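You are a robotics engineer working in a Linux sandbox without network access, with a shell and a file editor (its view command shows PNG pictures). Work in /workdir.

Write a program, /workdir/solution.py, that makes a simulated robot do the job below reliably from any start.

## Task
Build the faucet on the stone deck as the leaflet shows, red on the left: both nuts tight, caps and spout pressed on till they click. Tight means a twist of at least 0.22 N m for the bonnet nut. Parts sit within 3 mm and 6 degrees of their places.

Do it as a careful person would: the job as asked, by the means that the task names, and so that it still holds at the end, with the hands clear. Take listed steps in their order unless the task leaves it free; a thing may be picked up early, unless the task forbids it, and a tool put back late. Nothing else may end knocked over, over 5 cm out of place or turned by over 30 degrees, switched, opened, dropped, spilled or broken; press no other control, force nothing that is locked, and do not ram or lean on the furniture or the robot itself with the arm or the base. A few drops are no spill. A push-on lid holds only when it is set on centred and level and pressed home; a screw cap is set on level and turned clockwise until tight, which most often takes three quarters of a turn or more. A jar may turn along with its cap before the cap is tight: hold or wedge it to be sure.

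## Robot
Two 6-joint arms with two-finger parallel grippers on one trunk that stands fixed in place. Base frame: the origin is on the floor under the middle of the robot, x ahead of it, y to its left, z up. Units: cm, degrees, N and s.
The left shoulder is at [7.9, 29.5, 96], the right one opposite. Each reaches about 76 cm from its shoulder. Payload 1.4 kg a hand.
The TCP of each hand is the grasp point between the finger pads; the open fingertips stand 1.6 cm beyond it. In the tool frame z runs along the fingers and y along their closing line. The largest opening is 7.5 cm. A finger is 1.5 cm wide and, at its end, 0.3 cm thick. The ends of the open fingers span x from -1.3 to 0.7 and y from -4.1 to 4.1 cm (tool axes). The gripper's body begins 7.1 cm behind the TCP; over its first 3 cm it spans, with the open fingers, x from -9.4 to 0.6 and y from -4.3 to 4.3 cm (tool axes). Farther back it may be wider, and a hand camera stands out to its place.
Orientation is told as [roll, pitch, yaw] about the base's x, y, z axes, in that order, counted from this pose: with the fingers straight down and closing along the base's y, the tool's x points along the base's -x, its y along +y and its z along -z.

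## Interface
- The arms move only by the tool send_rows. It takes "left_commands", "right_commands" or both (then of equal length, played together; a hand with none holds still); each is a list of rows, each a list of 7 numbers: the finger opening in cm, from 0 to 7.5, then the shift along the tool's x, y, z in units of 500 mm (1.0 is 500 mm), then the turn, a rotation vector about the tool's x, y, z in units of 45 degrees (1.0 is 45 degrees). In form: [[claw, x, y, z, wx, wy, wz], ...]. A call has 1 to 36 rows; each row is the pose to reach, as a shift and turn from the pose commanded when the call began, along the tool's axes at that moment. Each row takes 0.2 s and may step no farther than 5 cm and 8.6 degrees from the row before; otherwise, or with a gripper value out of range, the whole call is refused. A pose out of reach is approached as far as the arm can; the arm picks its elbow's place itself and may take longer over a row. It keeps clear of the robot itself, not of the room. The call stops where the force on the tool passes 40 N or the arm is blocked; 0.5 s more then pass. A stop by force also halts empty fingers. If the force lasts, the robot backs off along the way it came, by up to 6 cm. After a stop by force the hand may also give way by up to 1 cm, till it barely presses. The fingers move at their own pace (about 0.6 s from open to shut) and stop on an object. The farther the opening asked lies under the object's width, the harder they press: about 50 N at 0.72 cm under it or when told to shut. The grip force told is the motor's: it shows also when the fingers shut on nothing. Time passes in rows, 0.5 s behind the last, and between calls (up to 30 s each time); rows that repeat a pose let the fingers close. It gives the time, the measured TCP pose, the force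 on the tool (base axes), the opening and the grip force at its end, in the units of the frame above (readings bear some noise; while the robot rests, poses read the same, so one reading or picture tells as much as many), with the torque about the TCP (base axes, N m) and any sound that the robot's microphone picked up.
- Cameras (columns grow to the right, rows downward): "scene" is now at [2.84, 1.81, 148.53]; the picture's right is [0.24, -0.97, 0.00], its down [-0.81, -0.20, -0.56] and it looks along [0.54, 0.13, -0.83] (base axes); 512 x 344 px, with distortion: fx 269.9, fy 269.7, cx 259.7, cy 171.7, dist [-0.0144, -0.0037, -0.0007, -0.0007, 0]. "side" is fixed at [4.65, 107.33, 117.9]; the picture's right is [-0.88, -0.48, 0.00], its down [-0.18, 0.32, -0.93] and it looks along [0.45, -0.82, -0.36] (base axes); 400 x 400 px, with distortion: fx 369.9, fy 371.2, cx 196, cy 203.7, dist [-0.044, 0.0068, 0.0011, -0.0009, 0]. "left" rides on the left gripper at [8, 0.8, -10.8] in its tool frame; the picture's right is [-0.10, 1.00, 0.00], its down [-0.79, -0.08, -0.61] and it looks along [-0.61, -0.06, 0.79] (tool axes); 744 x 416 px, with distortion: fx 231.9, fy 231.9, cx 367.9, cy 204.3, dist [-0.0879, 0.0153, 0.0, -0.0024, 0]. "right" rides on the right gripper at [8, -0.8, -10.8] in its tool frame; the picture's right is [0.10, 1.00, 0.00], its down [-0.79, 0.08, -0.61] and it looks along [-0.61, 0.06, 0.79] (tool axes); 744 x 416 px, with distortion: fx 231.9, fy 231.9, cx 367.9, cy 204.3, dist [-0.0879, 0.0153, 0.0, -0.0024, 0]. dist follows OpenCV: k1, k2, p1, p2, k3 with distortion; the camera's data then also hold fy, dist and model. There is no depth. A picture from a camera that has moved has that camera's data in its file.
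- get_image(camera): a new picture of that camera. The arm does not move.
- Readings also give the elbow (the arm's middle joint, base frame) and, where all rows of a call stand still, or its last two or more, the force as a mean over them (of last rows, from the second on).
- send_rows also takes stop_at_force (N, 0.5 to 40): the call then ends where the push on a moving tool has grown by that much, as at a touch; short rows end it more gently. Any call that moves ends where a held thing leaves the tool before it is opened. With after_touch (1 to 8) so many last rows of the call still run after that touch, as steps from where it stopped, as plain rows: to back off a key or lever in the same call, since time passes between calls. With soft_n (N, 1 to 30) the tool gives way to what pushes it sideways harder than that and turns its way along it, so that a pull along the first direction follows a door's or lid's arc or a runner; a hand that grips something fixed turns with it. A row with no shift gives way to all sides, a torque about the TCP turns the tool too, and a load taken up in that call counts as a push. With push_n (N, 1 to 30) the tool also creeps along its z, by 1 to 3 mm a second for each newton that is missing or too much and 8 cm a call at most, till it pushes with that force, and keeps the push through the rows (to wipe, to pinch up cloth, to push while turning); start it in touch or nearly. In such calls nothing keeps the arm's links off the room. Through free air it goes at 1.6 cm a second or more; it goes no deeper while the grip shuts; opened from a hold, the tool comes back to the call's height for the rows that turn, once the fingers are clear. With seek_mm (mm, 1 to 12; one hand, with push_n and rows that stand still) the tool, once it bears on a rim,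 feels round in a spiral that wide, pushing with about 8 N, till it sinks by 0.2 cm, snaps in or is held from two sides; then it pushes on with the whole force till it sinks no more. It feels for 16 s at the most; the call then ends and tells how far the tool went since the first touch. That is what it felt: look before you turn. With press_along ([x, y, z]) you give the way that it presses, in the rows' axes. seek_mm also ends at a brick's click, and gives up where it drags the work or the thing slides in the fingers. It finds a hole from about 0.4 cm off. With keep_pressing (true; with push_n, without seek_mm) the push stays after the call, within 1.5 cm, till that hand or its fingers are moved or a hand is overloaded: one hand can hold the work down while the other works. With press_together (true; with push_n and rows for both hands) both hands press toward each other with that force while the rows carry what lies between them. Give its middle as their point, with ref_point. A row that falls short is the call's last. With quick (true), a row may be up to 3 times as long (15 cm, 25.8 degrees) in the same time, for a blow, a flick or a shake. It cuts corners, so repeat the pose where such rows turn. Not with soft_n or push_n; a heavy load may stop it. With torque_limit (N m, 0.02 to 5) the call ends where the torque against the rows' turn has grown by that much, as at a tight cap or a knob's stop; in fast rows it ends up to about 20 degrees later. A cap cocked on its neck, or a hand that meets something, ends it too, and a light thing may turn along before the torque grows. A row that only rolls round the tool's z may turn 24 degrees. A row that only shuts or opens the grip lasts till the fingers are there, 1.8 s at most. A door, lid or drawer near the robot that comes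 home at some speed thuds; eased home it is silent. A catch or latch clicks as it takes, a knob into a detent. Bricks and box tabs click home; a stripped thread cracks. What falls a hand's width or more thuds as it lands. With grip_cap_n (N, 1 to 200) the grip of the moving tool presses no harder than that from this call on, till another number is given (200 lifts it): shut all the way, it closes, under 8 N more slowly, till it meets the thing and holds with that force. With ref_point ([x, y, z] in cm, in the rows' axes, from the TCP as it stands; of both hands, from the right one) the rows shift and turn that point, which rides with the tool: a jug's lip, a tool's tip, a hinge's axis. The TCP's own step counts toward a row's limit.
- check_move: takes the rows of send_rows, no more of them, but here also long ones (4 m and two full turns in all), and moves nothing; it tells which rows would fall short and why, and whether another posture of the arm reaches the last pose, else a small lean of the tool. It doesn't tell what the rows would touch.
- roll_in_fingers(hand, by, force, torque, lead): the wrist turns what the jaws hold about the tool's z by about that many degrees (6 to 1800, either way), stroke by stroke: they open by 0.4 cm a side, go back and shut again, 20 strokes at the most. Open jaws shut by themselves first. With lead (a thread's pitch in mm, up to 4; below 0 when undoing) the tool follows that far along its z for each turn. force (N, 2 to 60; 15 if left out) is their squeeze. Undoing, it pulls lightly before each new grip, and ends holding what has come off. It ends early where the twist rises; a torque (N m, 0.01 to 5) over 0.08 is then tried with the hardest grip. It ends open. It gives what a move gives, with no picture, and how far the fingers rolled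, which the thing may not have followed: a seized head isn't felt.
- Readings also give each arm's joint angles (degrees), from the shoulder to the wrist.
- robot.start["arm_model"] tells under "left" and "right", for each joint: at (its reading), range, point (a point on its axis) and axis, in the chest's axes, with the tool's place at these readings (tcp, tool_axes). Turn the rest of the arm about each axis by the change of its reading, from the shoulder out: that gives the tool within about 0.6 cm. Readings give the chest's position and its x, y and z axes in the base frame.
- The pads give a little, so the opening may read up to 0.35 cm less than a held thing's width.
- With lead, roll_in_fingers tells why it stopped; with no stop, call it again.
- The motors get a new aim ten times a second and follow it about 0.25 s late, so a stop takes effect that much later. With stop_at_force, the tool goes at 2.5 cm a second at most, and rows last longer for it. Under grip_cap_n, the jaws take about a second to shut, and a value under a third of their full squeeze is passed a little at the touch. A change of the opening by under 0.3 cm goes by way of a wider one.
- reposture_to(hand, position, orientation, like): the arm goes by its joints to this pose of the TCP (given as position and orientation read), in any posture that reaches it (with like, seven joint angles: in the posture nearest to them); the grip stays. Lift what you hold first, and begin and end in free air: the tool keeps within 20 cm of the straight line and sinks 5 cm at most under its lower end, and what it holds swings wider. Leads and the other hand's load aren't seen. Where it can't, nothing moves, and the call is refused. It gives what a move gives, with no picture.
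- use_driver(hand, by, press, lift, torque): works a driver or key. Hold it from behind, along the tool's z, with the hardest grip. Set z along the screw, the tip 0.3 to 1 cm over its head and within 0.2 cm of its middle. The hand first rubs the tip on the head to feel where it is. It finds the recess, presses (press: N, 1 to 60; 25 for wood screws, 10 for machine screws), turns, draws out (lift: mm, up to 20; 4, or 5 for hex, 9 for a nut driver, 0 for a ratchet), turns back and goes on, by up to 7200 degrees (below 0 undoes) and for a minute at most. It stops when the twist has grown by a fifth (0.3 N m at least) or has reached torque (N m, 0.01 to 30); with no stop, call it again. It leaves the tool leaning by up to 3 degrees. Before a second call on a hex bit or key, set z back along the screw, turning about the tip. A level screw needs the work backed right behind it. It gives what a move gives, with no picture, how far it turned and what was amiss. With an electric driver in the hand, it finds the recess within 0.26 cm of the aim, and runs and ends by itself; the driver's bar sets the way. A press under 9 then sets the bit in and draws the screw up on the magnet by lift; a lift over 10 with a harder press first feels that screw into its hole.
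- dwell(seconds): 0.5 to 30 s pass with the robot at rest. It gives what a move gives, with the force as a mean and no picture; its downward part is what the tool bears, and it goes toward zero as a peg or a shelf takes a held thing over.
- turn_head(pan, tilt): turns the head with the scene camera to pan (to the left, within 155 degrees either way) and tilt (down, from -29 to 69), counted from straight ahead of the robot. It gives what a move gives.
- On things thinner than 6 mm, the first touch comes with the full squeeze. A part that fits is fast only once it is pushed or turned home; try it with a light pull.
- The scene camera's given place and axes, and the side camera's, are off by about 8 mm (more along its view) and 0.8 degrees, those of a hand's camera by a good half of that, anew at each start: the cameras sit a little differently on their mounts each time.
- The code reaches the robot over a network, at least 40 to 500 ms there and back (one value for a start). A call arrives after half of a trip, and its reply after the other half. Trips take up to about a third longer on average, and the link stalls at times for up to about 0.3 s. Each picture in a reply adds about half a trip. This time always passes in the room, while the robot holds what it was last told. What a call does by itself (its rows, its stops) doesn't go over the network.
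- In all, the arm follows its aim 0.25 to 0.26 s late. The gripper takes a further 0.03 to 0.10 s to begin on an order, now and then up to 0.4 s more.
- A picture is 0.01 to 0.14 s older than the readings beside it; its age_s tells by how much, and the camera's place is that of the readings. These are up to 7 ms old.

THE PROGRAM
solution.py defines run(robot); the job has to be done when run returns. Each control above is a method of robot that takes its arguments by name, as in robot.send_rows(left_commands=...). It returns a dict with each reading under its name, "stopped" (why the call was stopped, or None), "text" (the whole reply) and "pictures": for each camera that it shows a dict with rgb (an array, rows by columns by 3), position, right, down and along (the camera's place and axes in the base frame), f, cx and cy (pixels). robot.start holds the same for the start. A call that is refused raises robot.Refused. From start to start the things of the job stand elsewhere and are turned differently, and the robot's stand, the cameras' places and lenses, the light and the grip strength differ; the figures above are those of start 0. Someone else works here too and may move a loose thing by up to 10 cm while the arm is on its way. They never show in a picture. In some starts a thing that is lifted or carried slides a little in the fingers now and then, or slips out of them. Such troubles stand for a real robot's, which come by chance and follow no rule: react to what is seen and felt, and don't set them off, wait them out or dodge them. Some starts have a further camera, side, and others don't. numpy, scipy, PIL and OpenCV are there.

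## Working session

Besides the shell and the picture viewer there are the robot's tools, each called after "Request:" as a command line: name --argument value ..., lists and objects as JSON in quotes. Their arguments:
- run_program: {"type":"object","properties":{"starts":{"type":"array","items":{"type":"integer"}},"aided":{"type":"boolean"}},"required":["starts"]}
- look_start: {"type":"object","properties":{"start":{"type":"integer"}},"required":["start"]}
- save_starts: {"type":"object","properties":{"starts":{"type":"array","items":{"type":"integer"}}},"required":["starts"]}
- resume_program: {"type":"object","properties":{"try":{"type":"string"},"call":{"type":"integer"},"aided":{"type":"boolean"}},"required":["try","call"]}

Start 0 reads:
time: 0.0
left_position: [33.41, 21.46, 99.64]
left_orientation: [0.2, -0.6, -0.6]
left_ft_force: [-0.5, 0.9, -1.5]
left_ft_torque: [-0.02, -0.01, -0.02]
left_finger_gap: 7.49
left_gripper_force: 0.1
left_joint angles: [15.3, 12.2, 0.0, 87.2, 80.1, 90.4, 14.7]
left_elbow: [13.3, 27.98, 121.81]
right_position: [26.45, -7.51, 99.64]
right_orientation: [-0.1, -0.5, 0.6]
right_ft_force: [-0.9, 0.1, -0.9]
right_ft_torque: [-0.02, -0.01, 0.01]
right_finger_gap: 7.49
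right_gripper_force: 0.0
right_joint angles: [42.4, 13.8, 0.0, 85.3, 80.6, 90.4, 41.8]
right_elbow: [12.09, -24.4, 121.6]
chest position: [-0.0, -0.0, 96.0]
chest axes: [[1.0, -0.0004, 0.0], [0.0004, 1.0, 0.0], [0.0, 0.0, 1.0]]
head pan, tilt: [13.7, 56.3]
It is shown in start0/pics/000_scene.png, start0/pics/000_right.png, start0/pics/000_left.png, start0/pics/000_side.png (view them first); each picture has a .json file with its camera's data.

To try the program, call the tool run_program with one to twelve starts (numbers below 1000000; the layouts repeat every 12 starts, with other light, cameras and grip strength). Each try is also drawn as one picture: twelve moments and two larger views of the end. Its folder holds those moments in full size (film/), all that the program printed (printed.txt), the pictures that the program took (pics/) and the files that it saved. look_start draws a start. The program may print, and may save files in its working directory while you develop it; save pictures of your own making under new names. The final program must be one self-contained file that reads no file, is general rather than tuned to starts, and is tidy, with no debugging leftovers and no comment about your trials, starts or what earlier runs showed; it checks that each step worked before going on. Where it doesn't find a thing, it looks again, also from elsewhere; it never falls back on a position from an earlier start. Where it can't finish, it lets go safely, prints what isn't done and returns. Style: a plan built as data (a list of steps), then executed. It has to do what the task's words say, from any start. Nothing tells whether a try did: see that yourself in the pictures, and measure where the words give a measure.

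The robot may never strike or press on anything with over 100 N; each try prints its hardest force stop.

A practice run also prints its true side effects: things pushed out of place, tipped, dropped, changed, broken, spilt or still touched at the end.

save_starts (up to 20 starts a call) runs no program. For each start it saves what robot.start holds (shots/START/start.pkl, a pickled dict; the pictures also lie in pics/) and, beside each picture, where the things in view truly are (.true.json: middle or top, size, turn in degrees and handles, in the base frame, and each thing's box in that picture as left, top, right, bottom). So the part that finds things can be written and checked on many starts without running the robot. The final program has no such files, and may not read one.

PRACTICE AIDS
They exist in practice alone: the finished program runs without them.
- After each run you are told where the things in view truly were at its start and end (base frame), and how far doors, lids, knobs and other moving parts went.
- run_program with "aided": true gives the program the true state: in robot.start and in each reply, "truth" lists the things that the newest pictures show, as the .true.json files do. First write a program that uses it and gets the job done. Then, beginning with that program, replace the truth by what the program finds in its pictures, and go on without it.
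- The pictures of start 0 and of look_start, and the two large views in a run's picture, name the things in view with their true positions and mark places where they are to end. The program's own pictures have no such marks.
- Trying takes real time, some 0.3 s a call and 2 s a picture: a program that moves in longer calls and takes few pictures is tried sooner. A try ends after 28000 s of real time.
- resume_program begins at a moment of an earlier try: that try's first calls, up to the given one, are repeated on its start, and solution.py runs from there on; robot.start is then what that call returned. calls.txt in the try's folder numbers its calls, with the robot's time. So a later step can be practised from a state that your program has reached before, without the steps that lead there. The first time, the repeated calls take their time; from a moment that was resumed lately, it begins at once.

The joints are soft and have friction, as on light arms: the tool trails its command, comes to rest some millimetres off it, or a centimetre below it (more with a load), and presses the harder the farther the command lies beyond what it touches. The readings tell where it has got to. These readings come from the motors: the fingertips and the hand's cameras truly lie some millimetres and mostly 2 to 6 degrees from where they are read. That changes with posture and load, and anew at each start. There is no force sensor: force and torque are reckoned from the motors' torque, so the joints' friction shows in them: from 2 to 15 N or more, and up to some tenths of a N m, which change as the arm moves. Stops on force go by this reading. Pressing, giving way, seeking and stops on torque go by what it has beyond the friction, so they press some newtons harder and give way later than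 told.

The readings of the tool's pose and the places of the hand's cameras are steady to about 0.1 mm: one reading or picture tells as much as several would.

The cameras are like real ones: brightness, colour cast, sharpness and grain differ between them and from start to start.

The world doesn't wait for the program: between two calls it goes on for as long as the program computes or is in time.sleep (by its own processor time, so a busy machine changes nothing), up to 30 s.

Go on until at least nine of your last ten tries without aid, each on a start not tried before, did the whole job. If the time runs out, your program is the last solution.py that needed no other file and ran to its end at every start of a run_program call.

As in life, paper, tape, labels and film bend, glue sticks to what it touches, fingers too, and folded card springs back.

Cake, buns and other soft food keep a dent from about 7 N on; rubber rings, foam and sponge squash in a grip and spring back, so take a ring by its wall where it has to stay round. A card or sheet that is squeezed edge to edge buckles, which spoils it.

```bash
cd /workdir; ls -laR . | head -60; cat start0/pics/*.json; nproc; free -g; python3 -V; python3 -c "import cv2, scipy, numpy; print(cv2.__version__, scipy.__version__, numpy.__version__)"
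```

```text
.:
total 16
drwxr-xr-x  4 agent agent 4096 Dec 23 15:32 .
drwxr-xr-x 22 root  root  4096 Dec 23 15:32 ..
drwxr-xr-x  2 agent agent 4096 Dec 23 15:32 pics
drwxr-xr-x  3 agent agent 4096 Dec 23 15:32 start0

./pics:
total 8
drwxr-xr-x 2 agent agent 4096 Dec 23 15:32 .
drwxr-xr-x 4 agent agent 4096 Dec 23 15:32 ..

./start0:
total 12
drwxr-xr-x 3 agent agent 4096 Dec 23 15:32 .
drwxr-xr-x 4 agent agent 4096 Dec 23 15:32 ..
drwxr-xr-x 2 agent agent 4096 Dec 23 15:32 pics

./start0/pics:
total 1560
drwxr-xr-x 2 agent agent   4096 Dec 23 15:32 .
drwxr-xr-x 3 agent agent   4096 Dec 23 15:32 ..
-rw-r--r-- 1 agent agent    271 Jan  1  1970 000_left.json
-rw-r--r-- 1 agent agent 510723 Jan  1  1970 000_left.png
-rw-r--r-- 1 agent agent    273 Jan  1  1970 000_right.json
-rw-r--r-- 1 agent agent 473405 Jan  1  1970 000_right.png
-rw-r--r-- 1 agent agent    274 Jan  1  1970 000_scene.json
-rw-r--r-- 1 agent agent 286884 Jan  1  1970 000_scene.png
-rw-r--r-- 1 agent agent    274 Jan  1  1970 000_side.json
-rw-r--r-- 1 agent agent 291856 Jan  1  1970 000_side.png
{"position": [25.23, 22.27, 110.34], "right": [0.1081, 0.9941, 0.0053], "down": [0.7789, -0.0879, 0.621], "along": [0.6178, -0.063, -0.7839], "f": 231.9, "cx": 367.9, "cy": 204.3, "fy": 231.9, "dist": [-0.0879, 0.0153, 0.0, -0.0024, 0], "model": "radial", "age_s": 0.031}{"position": [18.39, -8.42, 110.36], "right": [-0.1078, 0.9942, -0.0022], "down": [0.7797, 0.0859, 0.6203], "along": [0.6168, 0.0652, -0.7844], "f": 231.9, "cx": 367.9, "cy": 204.3, "fy": 231.9, "dist": [-0.0879, 0.0153, 0.0, -0.0024, 0], "model": "radial", "age_s": 0.049}{"position": [2.84, 1.81, 148.53], "right": [0.2359, -0.9718, 0.0], "down": [-0.8082, -0.1962, -0.5552], "along": [0.5396, 0.131, -0.8317], "f": 269.9, "cx": 259.7, "cy": 171.7,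 "fy": 269.7, "dist": [-0.0144, -0.0037, -0.0007, -0.0007, 0], "model": "radial", "age_s": 0.021}{"position": [4.65, 107.33, 117.9], "right": [-0.8759, -0.4825, 0.0], "down": [-0.1751, 0.3178, -0.9319], "along": [0.4497, -0.8162, -0.3628], "f": 369.9, "cx": 196.0, "cy": 203.7, "fy": 371.2, "dist": [-0.044, 0.0068, 0.0011, -0.0009, 0], "model": "radial", "age_s": 0.039}2
               total        used        free      shared  buff/cache   available
Mem:               3           0           3           0           0           3
Swap:              0           0           0
Python 3.13.15
4.12.0 1.16.1 2.3.5
```

View /workdir/start0/pics/000_scene.png

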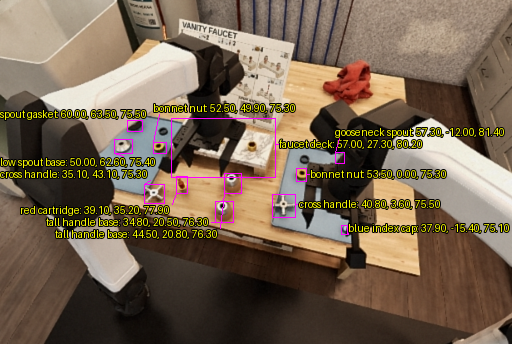

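View /workdir/start0/pics/000_right.png

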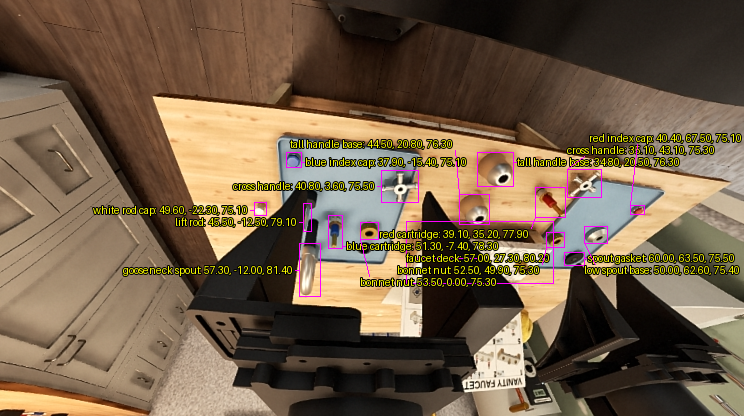

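View /workdir/start0/pics/000_left.png

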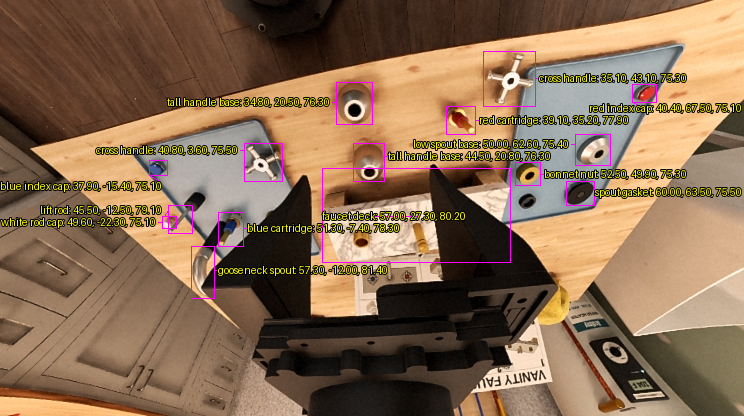

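View /workdir/start0/pics/000_side.png

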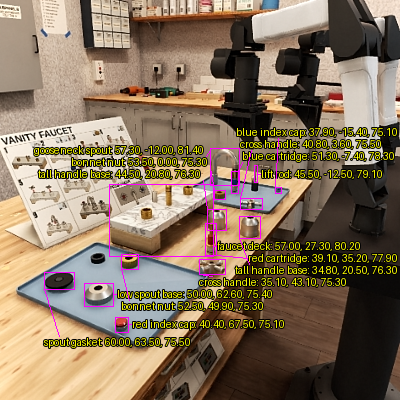

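Request:
save_starts --starts '[0,1,2,3,4,5,6,7,8,9,10,11]'

```text
shots/0: start.pkl, pics/000_scene.true.json, pics/000_right.true.json, pics/000_left.true.json, pics/000_side.true.json
shots/1: start.pkl, pics/000_scene.true.json, pics/000_right.true.json, pics/000_left.true.json, pics/000_side.true.json
shots/2: start.pkl, pics/000_scene.true.json, pics/000_right.true.json, pics/000_left.true.json, pics/000_side.true.json
shots/3: start.pkl, pics/000_scene.true.json, pics/000_right.true.json, pics/000_left.true.json, pics/000_side.true.json
shots/4: start.pkl, pics/000_scene.true.json, pics/000_right.true.json, pics/000_left.true.json, pics/000_side.true.json
shots/5: start.pkl, pics/000_scene.true.json, pics/000_right.true.json, pics/000_left.true.json, pics/000_side.true.json
shots/6: start.pkl, pics/000_scene.true.json, pics/000_right.true.json, pics/000_left.true.json, pics/000_side.true.json
shots/7: start.pkl, pics/000_scene.true.json, pics/000_right.true.json, pics/000_left.true.json, pics/000_side.true.json
shots/8: start.pkl, pics/000_scene.true.json, pics/000_right.true.json, pics/000_left.true.json, pics/000_side.true.json
shots/9: start.pkl, pics/000_scene.true.json, pics/000_right.true.json, pics/000_left.true.json, pics/000_side.true.json
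shots/10: start.pkl, pics/000_scene.true.json, pics/000_right.true.json, pics/000_left.true.json, pics/000_side.true.json
shots/11: start.pkl, pics/000_scene.true.json, pics/000_right.true.json, pics/000_left.true.json, pics/000_side.true.json
```

```bash
cd /workdir; ls -R shots | head -40; cat shots/0/pics/*scene*.true.json; pip list 2>/dev/null | head -60
```

```text
shots:
0
1
10
11
2
3
4
5
6
7
8
9

shots/0:
pics
start.pkl

shots/0/pics:
000_left.json
000_left.png
000_left.true.json
000_right.json
000_right.png
000_right.true.json
000_scene.json
000_scene.png
000_scene.true.json
000_side.json
000_side.png
000_side.true.json

shots/1:
pics
start.pkl

shots/1/pics:
000_left.json
000_left.png
000_left.true.json
{"time_s": 0.0, "things": [{"name": "faucet deck", "centre": [57.0, 27.3, 80.2], "size": [32.0, 13.0, 12.4], "yaw": -91.0, "tilt": 0, "foot_top_z": [74.0, 86.4], "box": [171, 118, 275, 177]}, {"name": "red cartridge", "centre": [39.1, 35.2, 77.9], "size": [2.6, 2.6, 7.8], "yaw": -78.0, "tilt": 0, "foot_top_z": [74.0, 81.8], "box": [176, 176, 187, 193]}, {"name": "tall handle base", "centre": [34.8, 20.5, 76.3], "size": [5.4, 5.4, 4.7], "yaw": -80.0, "tilt": 0, "foot_top_z": [74.0, 78.7], "box": [215, 201, 233, 222]}, {"name": "cross handle", "centre": [35.1, 43.1, 75.3], "size": [6.8, 6.8, 2.2], "yaw": -15.0, "tilt": 9, "foot_top_z": [73.5, 77.0], "box": [144, 184, 164, 203]}, {"name": "blue cartridge", "centre": [51.3, -7.4, 78.3], "size": [2.6, 2.6, 7.8], "yaw": 149.0, "tilt": 0, "foot_top_z": [74.4, 82.2]}, {"name": "tall handle base", "centre": [44.5, 20.8, 76.3], "size": [5.4, 5.4, 4.7], "yaw": -56.0, "tilt": 0, "foot_top_z": [74.0, 78.7], "box": [224, 173, 241, 193]}, {"name": "cross handle", "centre": [40.8, 3.6, 75.5], "size": [6.8, 6.8, 2.2], "yaw": -77.0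, "tilt": 0, "foot_top_z": [74.4, 76.6], "box": [272, 194, 295, 217]}, {"name": "spout gasket", "centre": [60.0, 63.5, 75.5], "size": [5.6, 5.3, 0.5], "yaw": -90.0, "tilt": 0, "foot_top_z": [75.3, 75.8], "box": [127, 120, 142, 131]}, {"name": "low spout base", "centre": [50.0, 62.6, 75.4], "size": [5.4, 5.1, 2.1], "yaw": -67.0, "tilt": 0, "foot_top_z": [74.4, 76.5], "box": [114, 139, 132, 153]}, {"name": "lift rod", "centre": [45.5, -12.5, 79.1], "size": [0.6, 0.6, 9.5], "yaw": -90.0, "tilt": 0, "foot_top_z": [74.4, 83.9]}, {"name": "bonnet nut", "centre": [52.5, 49.9, 75.3], "size": [3.8, 3.6, 1.8], "yaw": 167.0, "tilt": 0, "foot_top_z": [74.4, 76.2], "box": [153, 142, 166, 153]}, {"name": "red index cap", "centre": [40.4, 67.5, 75.1], "size": [2.2, 2.2, 1.5], "yaw": -108.0, "tilt": 0, "foot_top_z": [74.4, 75.9]}, {"name": "bonnet nut", "centre": [53.5, 0.0, 75.3], "size": [3.8, 3.6, 1.8], "yaw": -90.0, "tilt": 0, "foot_top_z": [74.4, 76.2], "box": [296, 168, 306, 181]}, {"name": "blue index cap", "centre": [37.9, -15.4, 75.1], "size": [2.2, 2.2, 1.5], "yaw": 168.0, "tilt": 0, "foot_top_z": [74.4, 75.9], "box": [341, 225, 347, 234]}, {"name": "gooseneck spout", "centre": [57.3, -12.0, 81.4], "size": [2.9, 11.0, 14.0], "yaw": -90.0, "tilt": 0, "foot_top_z": [74.3, 88.4], "box": [335, 152, 344, 163]}, {"name": "white rod cap", "centre": [49.6, -22.3, 75.1], "size": [1.8, 1.8, 2.2], "yaw": 43.0, "tilt": 0, "foot_top_z": [74.0, 76.2]}]}
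```

```bash
cd /workdir; python3 -c "
import pickle, json
d=pickle.load(open('shots/0/start.pkl','rb'))
for k,v in d.items():
    if k=='pictures':
        for c,p in v.items(): print(c,{a:(b if a!='rgb' else b.shape) for a,b in p.items()})
    else: print(k,repr(v))
for s in range(12):
    t=json.load(open(f'shots/{s}/pics/000_scene.true.json'))
    d=pickle.load(open(f'shots/{s}/start.pkl','rb'))
    print('---',s, d['left_position'], d['right_position'], [k for k in d if 'head' in k])
    for x in t['things']: print('  ',x['name'],x['centre'],x['size'],x['yaw'],x['tilt'],x['foot_top_z'])
" | head -150; python3 -m pip list 2>/dev/null; which gcc g++ cc
```

```text
stopped None
text 'time: 0.0\nleft_position: [33.41, 21.46, 99.64]\nleft_orientation: [0.2, -0.6, -0.6]\nleft_ft_force: [-0.5, 0.9, -1.5]\nleft_ft_torque: [-0.02, -0.01, -0.02]\nleft_finger_gap: 7.49\nleft_gripper_force: 0.1\nleft_joint angles: [15.3, 12.2, 0.0, 87.2, 80.1, 90.4, 14.7]\nleft_elbow: [13.3, 27.98, 121.81]\nright_position: [26.45, -7.51, 99.64]\nright_orientation: [-0.1, -0.5, 0.6]\nright_ft_force: [-0.9, 0.1, -0.9]\nright_ft_torque: [-0.02, -0.01, 0.01]\nright_finger_gap: 7.49\nright_gripper_force: 0.0\nright_joint angles: [42.4, 13.8, 0.0, 85.3, 80.6, 90.4, 41.8]\nright_elbow: [12.09, -24.4, 121.6]\nchest position: [-0.0, -0.0, 96.0]\nchest axes: [[1.0, -0.0004, 0.0], [0.0004, 1.0, 0.0], [0.0, 0.0, 1.0]]\nhead pan, tilt: [13.7, 56.3]'
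time 0.0
left_position [33.41, 21.46, 99.64]
left_orientation [0.2, -0.6, -0.6]
left_ft_force [-0.5, 0.9, -1.5]
left_ft_torque [-0.02, -0.01, -0.02]
left_finger_gap 7.49
left_gripper_force 0.1
left_joint angles [15.3, 12.2, 0.0, 87.2, 80.1, 90.4, 14.7]
left_elbow [13.3, 27.98, 121.81]
right_position [26.45, -7.51, 99.64]
right_orientation [-0.1, -0.5, 0.6]
right_ft_force [-0.9, 0.1, -0.9]
right_ft_torque [-0.02, -0.01, 0.01]
right_finger_gap 7.49
right_gripper_force 0.0
right_joint angles [42.4, 13.8, 0.0, 85.3, 80.6, 90.4, 41.8]
right_elbow [12.09, -24.4, 121.6]
chest position [-0.0, -0.0, 96.0]
chest axes [[1.0, -0.0004, 0.0], [0.0004, 1.0, 0.0], [0.0, 0.0, 1.0]]
head pan, tilt [13.7, 56.3]
scene {'position': array([  2.84,   1.81, 148.53]), 'right': array([ 0.2359, -0.9718,  0.    ]), 'down': array([-0.8082, -0.1962, -0.5552]), 'along': array([ 0.5396,  0.131 , -0.8317]), 'f': 269.9, 'cx': 259.7, 'cy': 171.7, 'fy': 269.7, 'dist': array([-0.0144, -0.0037, -0.0007, -0.0007,  0.    ]), 'model': 'radial', 'age_s': 0.021, 'rgb': (344, 512, 3)}
right {'position': array([ 18.39,  -8.42, 110.36]), 'right': array([-0.1078,  0.9942, -0.0022]), 'down': array([0.7797, 0.0859, 0.6203]), 'along': array([ 0.6168,  0.0652, -0.7844]), 'f': 231.9, 'cx': 367.9, 'cy': 204.3, 'fy': 231.9, 'dist': array([-0.0879,  0.0153,  0.    , -0.0024,  0.    ]), 'model': 'radial', 'age_s': 0.049, 'rgb': (416, 744, 3)}
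left {'position': array([ 25.23,  22.27, 110.34]), 'right': array([0.1081, 0.9941, 0.0053]), 'down': array([ 0.7789, -0.0879,  0.621 ]), 'along': array([ 0.6178, -0.063 , -0.7839]), 'f': 231.9, 'cx': 367.9, 'cy': 204.3, 'fy': 231.9, 'dist': array([-0.0879,  0.0153,  0.    , -0.0024,  0.    ]), 'model': 'radial', 'age_s': 0.031, 'rgb': (416, 744, 3)}
side {'position': array([  4.65, 107.33, 117.9 ]), 'right': array([-0.8759, -0.4825,  0.    ]), 'down': array([-0.1751,  0.3178, -0.9319]), 'along': array([ 0.4497, -0.8162, -0.3628]), 'f': 369.9, 'cx': 196.0, 'cy': 203.7, 'fy': 371.2, 'dist': array([-0.044 ,  0.0068,  0.0011, -0.0009,  0.    ]), 'model': 'radial', 'age_s': 0.039, 'rgb': (400, 400, 3)}
arm_model {'left': {'at': [15.29, 12.19, 0.0, 87.22, 80.11, 90.37, 14.69], 'range': [[-148.0, 173.0], [-88.0, 118.0], [0.0, 0.0], [2.0, 175.0], [-88.0, 88.0], [2.0, 178.0], [-118.0, 118.0]], 'point': [[6.0, 30.0, -4.09], [7.93, 29.47, 0.0], [7.93, 29.47, 0.0], [13.31, 28.0, 25.8], [37.57, 21.37, 27.72], [41.44, 20.31, 20.35], [37.66, 21.37, 16.79]], 'axis': [[0.0, 0.0, -1.0], [0.2637, 0.9646, 0.0], [0.0, 0.0, 0.0], [0.2637, 0.9646, 0.0], [0.2637, 0.9646, 0.0], [0.9646, -0.2637, 0.0084], [-0.0098, -0.004, 0.9999]], 'slides': [False, False, False, False, False, False, False], 'tcp': [33.39, 21.47, 3.65], 'tool_axes': [[-0.9999, 0.0105, -0.0097], [0.0104, 0.9999, 0.0041], [0.0098, 0.004, -0.9999]]}, 'right': {'at': [42.38, 13.76, 0.0, 85.29, 80.64, 90.38, 41.78], 'range': [[-148.0, 173.0], [-88.0, 118.0], [0.0, 0.0], [2.0, 175.0], [-88.0, 88.0], [2.0, 178.0], [-118.0, 118.0]], 'point': [[6.0, -30.0, -4.09], [7.48, -28.65, 0.0], [7.48, -28.65, 0.0], [12.11, -24.42, 25.64], [30.68, -7.47, 27.71], [33.63, -4.79, 20.34], [30.74, -7.45, 16.78]], 'axis': [[0.0, 0.0, 1.0], [-0.6741, 0.7387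, 0.0], [0.0, 0.0, 0.0], [-0.6741, 0.7387, 0.0], [-0.6741, 0.7387, 0.0], [-0.7387, -0.6741, -0.0054], [0.0085, -0.0012, -1.0]], 'slides': [False, False, False, False, False, False, False], 'tcp': [26.46, -7.51, 3.65], 'tool_axes': [[-0.9999, -0.0104, -0.0085], [-0.0104, 0.9999, -0.0013], [0.0085, -0.0012, -1.0]]}}
--- 0 [33.41, 21.46, 99.64] [26.45, -7.51, 99.64] ['head pan, tilt']
   faucet deck [57.0, 27.3, 80.2] [32.0, 13.0, 12.4] -91.0 0 [74.0, 86.4]
   red cartridge [39.1, 35.2, 77.9] [2.6, 2.6, 7.8] -78.0 0 [74.0, 81.8]
   tall handle base [34.8, 20.5, 76.3] [5.4, 5.4, 4.7] -80.0 0 [74.0, 78.7]
   cross handle [35.1, 43.1, 75.3] [6.8, 6.8, 2.2] -15.0 9 [73.5, 77.0]
   blue cartridge [51.3, -7.4, 78.3] [2.6, 2.6, 7.8] 149.0 0 [74.4, 82.2]
   tall handle base [44.5, 20.8, 76.3] [5.4, 5.4, 4.7] -56.0 0 [74.0, 78.7]
   cross handle [40.8, 3.6, 75.5] [6.8, 6.8, 2.2] -77.0 0 [74.4, 76.6]
   spout gasket [60.0, 63.5, 75.5] [5.6, 5.3, 0.5] -90.0 0 [75.3, 75.8]
   low spout base [50.0, 62.6, 75.4] [5.4, 5.1, 2.1] -67.0 0 [74.4, 76.5]
   lift rod [45.5, -12.5, 79.1] [0.6, 0.6, 9.5] -90.0 0 [74.4, 83.9]
   bonnet nut [52.5, 49.9, 75.3] [3.8, 3.6, 1.8] 167.0 0 [74.4, 76.2]
   red index cap [40.4, 67.5, 75.1] [2.2, 2.2, 1.5] -108.0 0 [74.4, 75.9]
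   bonnet nut [53.5, 0.0, 75.3] [3.8, 3.6, 1.8] -90.0 0 [74.4, 76.2]
   blue index cap [37.9, -15.4, 75.1] [2.2, 2.2, 1.5] 168.0 0 [74.4, 75.9]
   gooseneck spout [57.3, -12.0, 81.4] [2.9, 11.0, 14.0] -90.0 0 [74.3, 88.4]
   white rod cap [49.6, -22.3, 75.1] [1.8, 1.8, 2.2] 43.0 0 [74.0, 76.2]
--- 1 [24.89, 46.93, 101.73] [26.68, -44.79, 102.39] ['head pan, tilt']
   faucet deck [61.8, 14.6, 80.2] [32.0, 13.0, 12.4] -91.0 0 [74.0, 86.4]
   red cartridge [49.0, 19.3, 77.9] [2.6, 2.6, 7.8] -17.0 0 [74.0, 81.8]
   tall handle base [45.8, 32.9, 76.3] [5.4, 5.4, 4.7] -19.0 0 [74.0, 78.7]
   cross handle [49.2, 44.5, 75.5] [6.8, 6.8, 2.2] -125.0 0 [74.4, 76.6]
   blue cartridge [47.7, 3.7, 77.9] [2.6, 2.6, 7.8] -67.0 0 [74.0, 81.8]
   tall handle base [76.0, -6.3, 76.3] [5.4, 5.4, 4.7] 151.0 0 [74.0, 78.7]
   cross handle [41.4, 19.1, 75.1] [6.8, 6.8, 2.2] -104.0 0 [74.0, 76.2]
   spout gasket [63.6, 56.0, 75.5] [5.6, 5.3, 0.5] -91.0 0 [75.3, 75.8]
   low spout base [41.6, 59.6, 75.4] [5.4, 5.1, 2.1] 157.0 0 [74.4, 76.5]
   lift rod [50.5, -22.5, 79.1] [0.6, 0.6, 9.5] -90.0 0 [74.4, 83.9]
   bonnet nut [56.9, 44.6, 75.3] [3.8, 3.6, 1.8] -91.0 0 [74.4, 76.2]
   red index cap [54.3, 60.1, 75.1] [2.2, 2.2, 1.5] 142.0 0 [74.4, 75.9]
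   bonnet nut [52.6, -12.7, 75.3] [3.8, 3.6, 1.8] -31.0 0 [74.4, 76.2]
   blue index cap [44.6, -21.9, 75.1] [2.2, 2.2, 1.5] 35.0 0 [74.4, 75.9]
   gooseneck spout [62.3, -22.0, 81.4] [2.9, 11.0, 14.0] -90.0 0 [74.3, 88.4]
   white rod cap [43.5, -37.3, 75.1] [1.8, 1.8, 2.2] -94.0 0 [74.0, 76.2]
--- 2 [26.39, 45.89, 99.37] [30.45, -13.61, 99.6] ['head pan, tilt']
   faucet deck [55.0, 16.0, 80.2] [32.0, 13.0, 12.4] -90.0 0 [74.0, 86.4]
   red cartridge [64.7, 32.2, 77.9] [2.6, 2.6, 7.8] 164.0 0 [74.0, 81.8]
   tall handle base [41.6, 47.8, 76.7] [5.4, 5.4, 4.7] 19.0 0 [74.4, 79.1]
   cross handle [41.5, 33.6, 75.1] [6.8, 6.8, 2.2] -163.0 0 [74.0, 76.2]
   blue cartridge [44.5, 15.2, 77.9] [2.6, 2.6, 7.8] -170.0 0 [74.0, 81.8]
   tall handle base [46.3, -10.0, 76.7] [5.4, 5.4, 4.7] -90.0 0 [74.4, 79.1]
   cross handle [36.1, -8.5, 75.5] [6.8, 6.8, 2.2] -56.0 3 [74.2, 76.8]
   spout gasket [59.2, 57.0, 75.5] [5.6, 5.3, 0.5] -90.0 0 [75.3, 75.8]
   low spout base [47.2, 60.2, 75.4] [5.4, 5.1, 2.1] 38.0 0 [74.4, 76.5]
   lift rod [45.5, -22.5, 79.1] [0.6, 0.6, 9.5] -90.0 0 [74.4, 83.9]
   bonnet nut [54.1, 46.2, 75.3] [3.8, 3.6, 1.8] 8.0 0 [74.4, 76.2]
   red index cap [40.8, 59.1, 75.1] [2.2, 2.2, 1.5] 105.0 0 [74.4, 75.9]
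   bonnet nut [46.4, -16.6, 75.3] [3.8, 3.6, 1.8] -34.0 0 [74.4, 76.2]
   blue index cap [31.3, -18.3, 74.8] [2.2, 2.2, 1.5] 2.0 0 [74.0, 75.5]
   gooseneck spout [57.3, -22.0, 81.4] [2.9, 11.0, 14.0] -90.0 0 [74.3, 88.4]
   white rod cap [35.2, -23.7, 75.5] [1.8, 1.8, 2.2] -110.0 0 [74.4, 76.6]
--- 3 [23.12, 49.74, 99.46] [26.54, -7.25, 99.55] ['head pan, tilt']
   faucet deck [55.0, 26.0, 80.2] [32.0, 13.0, 12.4] -90.0 0 [74.0, 86.4]
   red cartridge [66.1, 25.4, 77.9] [2.6, 2.6, 7.8] 153.0 0 [74.0, 81.8]
   tall handle base [40.5, 29.5, 76.3] [5.4, 5.4, 4.7] 157.0 0 [74.0, 78.7]
   cross handle [38.4, 59.4, 75.5] [6.8, 6.8, 2.2] 149.0 0 [74.4, 76.6]
   blue cartridge [59.8, -23.0, 77.9] [2.6, 2.6, 7.8] 97.0 0 [74.0, 81.8]
   tall handle base [37.3, 11.4, 76.3] [5.4, 5.4, 4.7] 6.0 0 [74.0, 78.7]
   cross handle [40.8, -26.4, 75.1] [6.8, 6.8, 2.2] 37.0 0 [74.0, 76.2]
   spout gasket [60.0, 63.5, 75.5] [5.6, 5.3, 0.5] -90.0 0 [75.3, 75.8]
   low spout base [43.6, 72.9, 75.1] [5.4, 5.1, 2.1] -53.0 0 [74.0, 76.1]
   lift rod [45.5, -12.5, 79.1] [0.6, 0.6, 9.5] -90.0 0 [74.4, 83.9]
   bonnet nut [49.1, 55.9, 75.3] [3.8, 3.6, 1.8] -131.0 0 [74.4, 76.2]
   red index cap [35.4, 68.4, 75.1] [2.2, 2.2, 1.5] 150.0 0 [74.4, 75.9]
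   bonnet nut [56.9, -4.1, 75.3] [3.8, 3.6, 1.8] 95.0 0 [74.4, 76.2]
   blue index cap [46.7, -8.0, 75.1] [2.2, 2.2, 1.5] 152.0 0 [74.4, 75.9]
   gooseneck spout [57.3, -12.0, 81.4] [2.9, 11.0, 14.0] -90.0 0 [74.3, 88.4]
   white rod cap [35.1, -11.5, 75.5] [1.8, 1.8, 2.2] -132.0 0 [74.4, 76.6]
--- 4 [25.1, 47.5, 99.38] [26.88, -44.71, 99.37] ['head pan, tilt']
   faucet deck [56.3, 16.9, 80.2] [32.0, 13.0, 12.4] -87.0 0 [74.0, 86.4]
   red cartridge [70.3, 50.3, 77.9] [2.6, 2.6, 7.8] 102.0 0 [74.0, 81.8]
   tall handle base [42.0, 17.9, 76.3] [5.4, 5.4, 4.7] -28.0 0 [74.0, 78.7]
   cross handle [40.9, 55.2, 75.5] [6.8, 6.8, 2.2] 148.0 0 [74.4, 76.6]
   blue cartridge [70.1, -15.1, 77.9] [2.6, 2.6, 7.8] -106.0 0 [74.0, 81.8]
   tall handle base [32.9, 28.9, 76.3] [5.4, 5.4, 4.7] 19.0 0 [74.0, 78.7]
   cross handle [37.0, 2.3, 75.1] [6.8, 6.8, 2.2] -60.0 0 [74.0, 76.2]
   spout gasket [60.0, 53.5, 75.5] [5.6, 5.3, 0.5] -90.0 0 [75.3, 75.8]
   low spout base [51.9, 56.7, 75.4] [5.4, 5.1, 2.1] 141.0 0 [74.4, 76.5]
   lift rod [45.5, -22.5, 79.1] [0.6, 0.6, 9.5] -90.0 0 [74.4, 83.9]
   bonnet nut [53.1, 46.9, 75.3] [3.8, 3.6, 1.8] 126.0 0 [74.4, 76.2]
   red index cap [40.9, 64.1, 74.8] [2.2, 2.2, 1.5] 173.0 0 [74.0, 75.5]
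   bonnet nut [52.2, -16.5, 75.3] [3.8, 3.6, 1.8] -135.0 0 [74.4, 76.2]
   blue index cap [38.5, -18.7, 75.1] [2.2, 2.2, 1.5] -90.0 0 [74.4, 75.9]
   gooseneck spout [57.3, -22.0, 81.4] [2.9, 11.0, 14.0] -90.0 0 [74.3, 88.4]
   white rod cap [34.4, -32.2, 75.1] [1.8, 1.8, 2.2] 163.0 0 [74.0, 76.2]
--- 5 [21.59, 50.76, 99.6] [27.0, -4.12, 99.67] ['head pan, tilt']
   faucet deck [50.6, 24.7, 80.2] [32.0, 13.0, 12.4] 150.0 0 [74.0, 86.4]
   red cartridge [63.8, 45.8, 78.3] [2.6, 2.6, 7.8] 90.0 0 [74.4, 82.2]
   tall handle base [46.3, 47.0, 76.7] [5.4, 5.4, 4.7] -90.0 0 [74.4, 79.1]
   cross handle [37.9, 60.1, 75.5] [6.8, 6.8, 2.2] -6.0 0 [74.4, 76.6]
   blue cartridge [64.2, 6.6, 77.9] [2.6, 2.6, 7.8] 84.0 0 [74.0, 81.8]
   tall handle base [39.5, -27.9, 76.3] [5.4, 5.4, 4.7] -72.0 0 [74.0, 78.7]
   cross handle [43.6, -0.7, 75.5] [6.8, 6.8, 2.2] -9.0 2 [74.3, 76.8]
   spout gasket [60.0, 58.5, 75.5] [5.6, 5.3, 0.5] -90.0 0 [75.3, 75.8]
   low spout base [48.6, 58.1, 75.4] [5.4, 5.1, 2.1] -61.0 0 [74.4, 76.5]
   lift rod [45.8, -15.9, 79.1] [0.6, 0.6, 9.5] -91.0 0 [74.4, 83.9]
   bonnet nut [54.4, 48.2, 75.3] [3.8, 3.6, 1.8] -62.0 0 [74.4, 76.2]
   red index cap [50.4, 71.9, 74.8] [2.2, 2.2, 1.5] 149.0 0 [74.0, 75.5]
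   bonnet nut [56.8, -0.9, 75.3] [3.8, 3.6, 1.8] 99.0 0 [74.4, 76.2]
   blue index cap [42.7, -10.8, 75.1] [2.2, 2.2, 1.5] -179.0 0 [74.4, 75.9]
   gooseneck spout [57.6, -15.6, 81.4] [2.9, 11.0, 14.0] -91.0 0 [74.3, 88.4]
   white rod cap [31.8, -12.4, 75.1] [1.8, 1.8, 2.2] 110.0 0 [74.0, 76.2]
--- 6 [27.64, 43.29, 99.3] [32.75, -22.09, 99.57] ['head pan, tilt']
   faucet deck [53.8, 8.1, 80.2] [32.0, 13.0, 12.4] -92.0 0 [74.0, 86.4]
   red cartridge [32.0, 48.6, 78.3] [2.6, 2.6, 7.8] 73.0 0 [74.4, 82.2]
   tall handle base [33.1, 17.4, 76.3] [5.4, 5.4, 4.7] 135.0 0 [74.0, 78.7]
   cross handle [58.2, 30.8, 75.6] [6.8, 6.8, 2.2] -152.0 3 [74.3, 76.8]
   blue cartridge [58.0, -24.6, 78.3] [2.6, 2.6, 7.8] 41.0 0 [74.4, 82.2]
   tall handle base [34.3, -19.7, 76.7] [5.4, 5.4, 4.7] -10.0 0 [74.4, 79.1]
   cross handle [33.4, 6.3, 75.1] [6.8, 6.8, 2.2] -66.0 0 [74.0, 76.2]
   spout gasket [55.0, 43.5, 75.5] [5.6, 5.3, 0.5] -90.0 0 [75.3, 75.8]
   low spout base [40.3, 45.6, 75.4] [5.4, 5.1, 2.1] 10.0 0 [74.4, 76.5]
   lift rod [40.9, -32.4, 79.1] [0.6, 0.6, 9.5] -91.0 0 [74.4, 83.9]
   bonnet nut [45.0, 37.0, 75.3] [3.8, 3.6, 1.8] 37.0 0 [74.4, 76.2]
   red index cap [39.1, 55.3, 74.8] [2.2, 2.2, 1.5] -152.0 0 [74.0, 75.5]
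   bonnet nut [51.2, -22.3, 75.3] [3.8, 3.6, 1.8] -138.0 0 [74.4, 76.2]
   blue index cap [44.8, -26.2, 75.1] [2.2, 2.2, 1.5] 102.0 0 [74.4, 75.9]
   gooseneck spout [52.8, -32.1, 81.4] [2.9, 11.0, 14.0] -91.0 0 [74.3, 88.4]
   white rod cap [47.8, -41.6, 75.1] [1.8, 1.8, 2.2] -178.0 0 [74.0, 76.2]
--- 7 [26.2, 46.16, 99.48] [25.94, -46.32, 99.49] ['head pan, tilt']
   faucet deck [55.9, 13.1, 80.2] [32.0, 13.0, 12.4] -92.0 0 [74.0, 86.4]
   red cartridge [32.6, 27.2, 77.9] [2.6, 2.6, 7.8] 116.0 0 [74.0, 81.8]
   tall handle base [50.1, 46.5, 76.7] [5.4, 5.4, 4.7] -13.0 0 [74.4, 79.1]Exception ignored on flushing sys.stdout:
BrokenPipeError: [Errno 32] Broken pipe
which: no gcc in (/usr/local/sbin:/usr/local/bin:/usr/sbin:/usr/bin:/sbin:/bin)
which: no g++ in (/usr/local/sbin:/usr/local/bin:/usr/sbin:/usr/bin:/sbin:/bin)
which: no cc in (/usr/local/sbin:/usr/local/bin:/usr/sbin:/usr/bin:/sbin:/bin)
```

View /workdir/shots/0/pics/000_side.png

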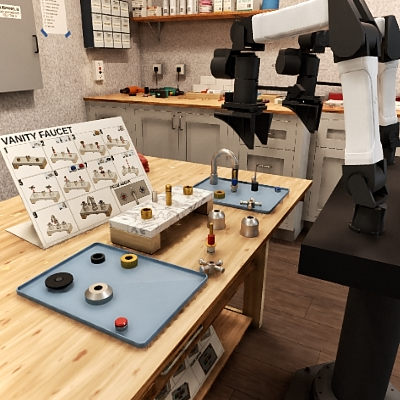

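```bash
cd /workdir; mkdir -p v; python3 -c "
import cv2, numpy as np
ims=[cv2.imread(f'shots/{s}/pics/000_scene.png') for s in range(12)]
print([i.shape for i in ims])
for k in range(2):
  r=[np.hstack(ims[6*k+i*3:6*k+i*3+3]) for i in range(2)]
  cv2.imwrite(f'v/scenes{k}.png',np.vstack(r))
im=cv2.imread('shots/0/pics/000_side.png')
cv2.imwrite('v/side0.png',cv2.resize(im[110:350,0:320],None,fx=4,fy=4,interpolation=cv2.INTER_CUBIC))
"
python3 -c "
import pickle, json
for s in range(7,12):
    t=json.load(open(f'shots/{s}/pics/000_scene.true.json'))
    d=pickle.load(open(f'shots/{s}/start.pkl','rb'))
    print('---',s, d['left_position'], d['right_position'], d['head pan, tilt'])
    for x in t['things']: print('  ',x['name'],x['centre'],x['yaw'],x['tilt'])
"
```

```text
[(344, 512, 3), (344, 512, 3), (344, 512, 3), (344, 512, 3), (344, 512, 3), (344, 512, 3), (344, 512, 3), (344, 512, 3), (344, 512, 3), (344, 512, 3), (344, 512, 3), (344, 512, 3)]
--- 7 [26.2, 46.16, 99.48] [25.94, -46.32, 99.49] [5.7, 51.7]
   faucet deck [55.9, 13.1, 80.2] -92.0 0
   red cartridge [32.6, 27.2, 77.9] 116.0 0
   tall handle base [50.1, 46.5, 76.7] -13.0 0
   cross handle [43.0, 15.5, 75.1] -176.0 0
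   blue cartridge [75.9, -16.3, 77.9] 42.0 0
   tall handle base [47.7, -41.2, 76.3] 93.0 0
   cross handle [34.4, 20.3, 75.1] 0.0 0
   spout gasket [59.6, 50.1, 75.5] -88.0 0
   low spout base [37.9, 39.7, 75.4] -3.0 0
   lift rod [44.9, -25.9, 79.1] -88.0 0
   bonnet nut [50.9, 37.6, 75.3] 69.0 0
   red index cap [38.5, 53.7, 75.1] 150.0 0
   bonnet nut [52.4, -13.1, 75.3] -88.0 0
   blue index cap [48.7, -19.3, 75.1] 117.0 0
   gooseneck spout [56.7, -25.0, 81.4] -88.0 0
   white rod cap [34.5, -24.9, 75.5] 14.0 0
--- 8 [26.46, 45.16, 99.41] [31.11, -12.09, 99.59] [6.9, 58.2]
   faucet deck [53.6, 10.4, 80.2] -94.0 0
   red cartridge [42.6, 22.4, 77.9] 172.0 0
   tall handle base [44.7, 34.0, 76.7] -18.0 0
   cross handle [64.5, 39.1, 75.5] 160.0 3
   blue cartridge [64.5, 4.4, 77.9] -29.0 0
   tall handle base [35.3, -28.1, 76.7] 158.0 0
   cross handle [34.7, 2.8, 75.1] -162.0 0
   spout gasket [60.0, 48.5, 75.5] -90.0 0
   low spout base [40.1, 58.8, 75.1] 58.0 0
   lift rod [43.6, -26.9, 79.1] -92.0 0
   bonnet nut [56.1, 35.1, 75.3] 147.0 0
   red index cap [35.9, 48.2, 75.1] -166.0 0
   bonnet nut [53.8, -11.7, 75.3] -94.0 0
   blue index cap [44.8, -23.2, 75.1] 54.0 0
   gooseneck spout [55.4, -26.7, 81.4] -92.0 0
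   white rod cap [36.0, -36.9, 75.1] -6.0 0
--- 9 [28.46, 41.96, 99.38] [30.85, -24.77, 99.58] [0.2, 51.8]
   faucet deck [66.1, 6.7, 80.2] -85.0 0
   red cartridge [51.5, 15.7, 77.9] -14.0 0
   tall handle base [48.7, 7.5, 76.3] -118.0 0
   cross handle [47.7, 24.5, 75.1] -105.0 0
   blue cartridge [45.3, -29.1, 77.9] 76.0 0
   tall handle base [53.4, -44.1, 76.3] -72.0 0
   cross handle [45.9, -12.7, 75.2] 45.0 8
   spout gasket [69.0, 46.4, 75.5] -93.0 0
   low spout base [55.0, 32.9, 75.4] -1.0 0
   lift rod [58.0, -32.5, 79.1] -89.0 0
   bonnet nut [62.6, 31.6, 75.3] 179.0 0
   red index cap [53.5, 44.4, 75.1] 43.0 0
   bonnet nut [61.2, -22.7, 75.3] 168.0 0
   blue index cap [50.9, -28.9, 75.1] -89.0 0
   gooseneck spout [69.8, -31.8, 81.4] -89.0 0
   white rod cap [45.6, -44.5, 75.1] 151.0 0
--- 10 [25.02, 47.05, 103.16] [30.83, -12.83, 99.58] [4.7, 58.7]
   faucet deck [52.5, 17.6, 80.2] -85.0 0
   red cartridge [50.1, 63.2, 77.9] 125.0 0
   tall handle base [36.9, 28.0, 76.3] 0.0 0
   cross handle [63.6, 45.7, 75.3] 30.0 9
   blue cartridge [29.3, -33.2, 77.9] -51.0 0
   tall handle base [35.8, 18.8, 76.3] 9.0 0
   cross handle [33.1, 5.7, 75.1] -53.0 0
   spout gasket [55.0, 53.5, 75.5] -90.0 0
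   low spout base [39.1, 53.9, 75.4] 12.0 0
   lift rod [40.5, -22.5, 79.1] -90.0 0
   bonnet nut [45.6, 39.4, 75.3] -75.0 0
   red index cap [32.3, 63.7, 74.8] -54.0 0
   bonnet nut [47.4, -13.1, 75.3] -7.0 0
   blue index cap [42.0, -18.9, 75.1] 76.0 0
   gooseneck spout [52.3, -22.0, 81.4] -90.0 0
   white rod cap [44.1, -32.5, 75.1] 162.0 0
--- 11 [29.82, 14.94, 102.44] [27.03, -44.75, 99.43] [2.5, 55.6]
   faucet deck [56.9, 15.3, 80.2] -93.0 0
   red cartridge [41.9, 19.5, 77.9] -143.0 0
   tall handle base [50.1, 50.8, 76.7] 142.0 0
   cross handle [39.9, 30.7, 75.1] -29.0 0
   blue cartridge [50.3, -33.2, 77.9] -138.0 0
   tall handle base [71.2, 13.6, 76.3] -104.0 0
   cross handle [43.2, 11.9, 75.1] 92.0 0
   spout gasket [65.0, 53.5, 75.5] -90.0 0
   low spout base [77.1, 51.8, 75.1] -6.0 0
   lift rod [50.5, -22.5, 79.1] -90.0 0
   bonnet nut [61.8, 40.6, 75.3] 120.0 0
   red index cap [42.6, 43.7, 75.1] -37.0 0
   bonnet nut [59.0, -6.6, 75.3] 41.0 0
   blue index cap [52.4, -15.6, 75.1] -112.0 0
   gooseneck spout [62.3, -22.0, 81.4] -90.0 0
   white rod cap [38.0, -21.7, 75.1] 36.0 0
```

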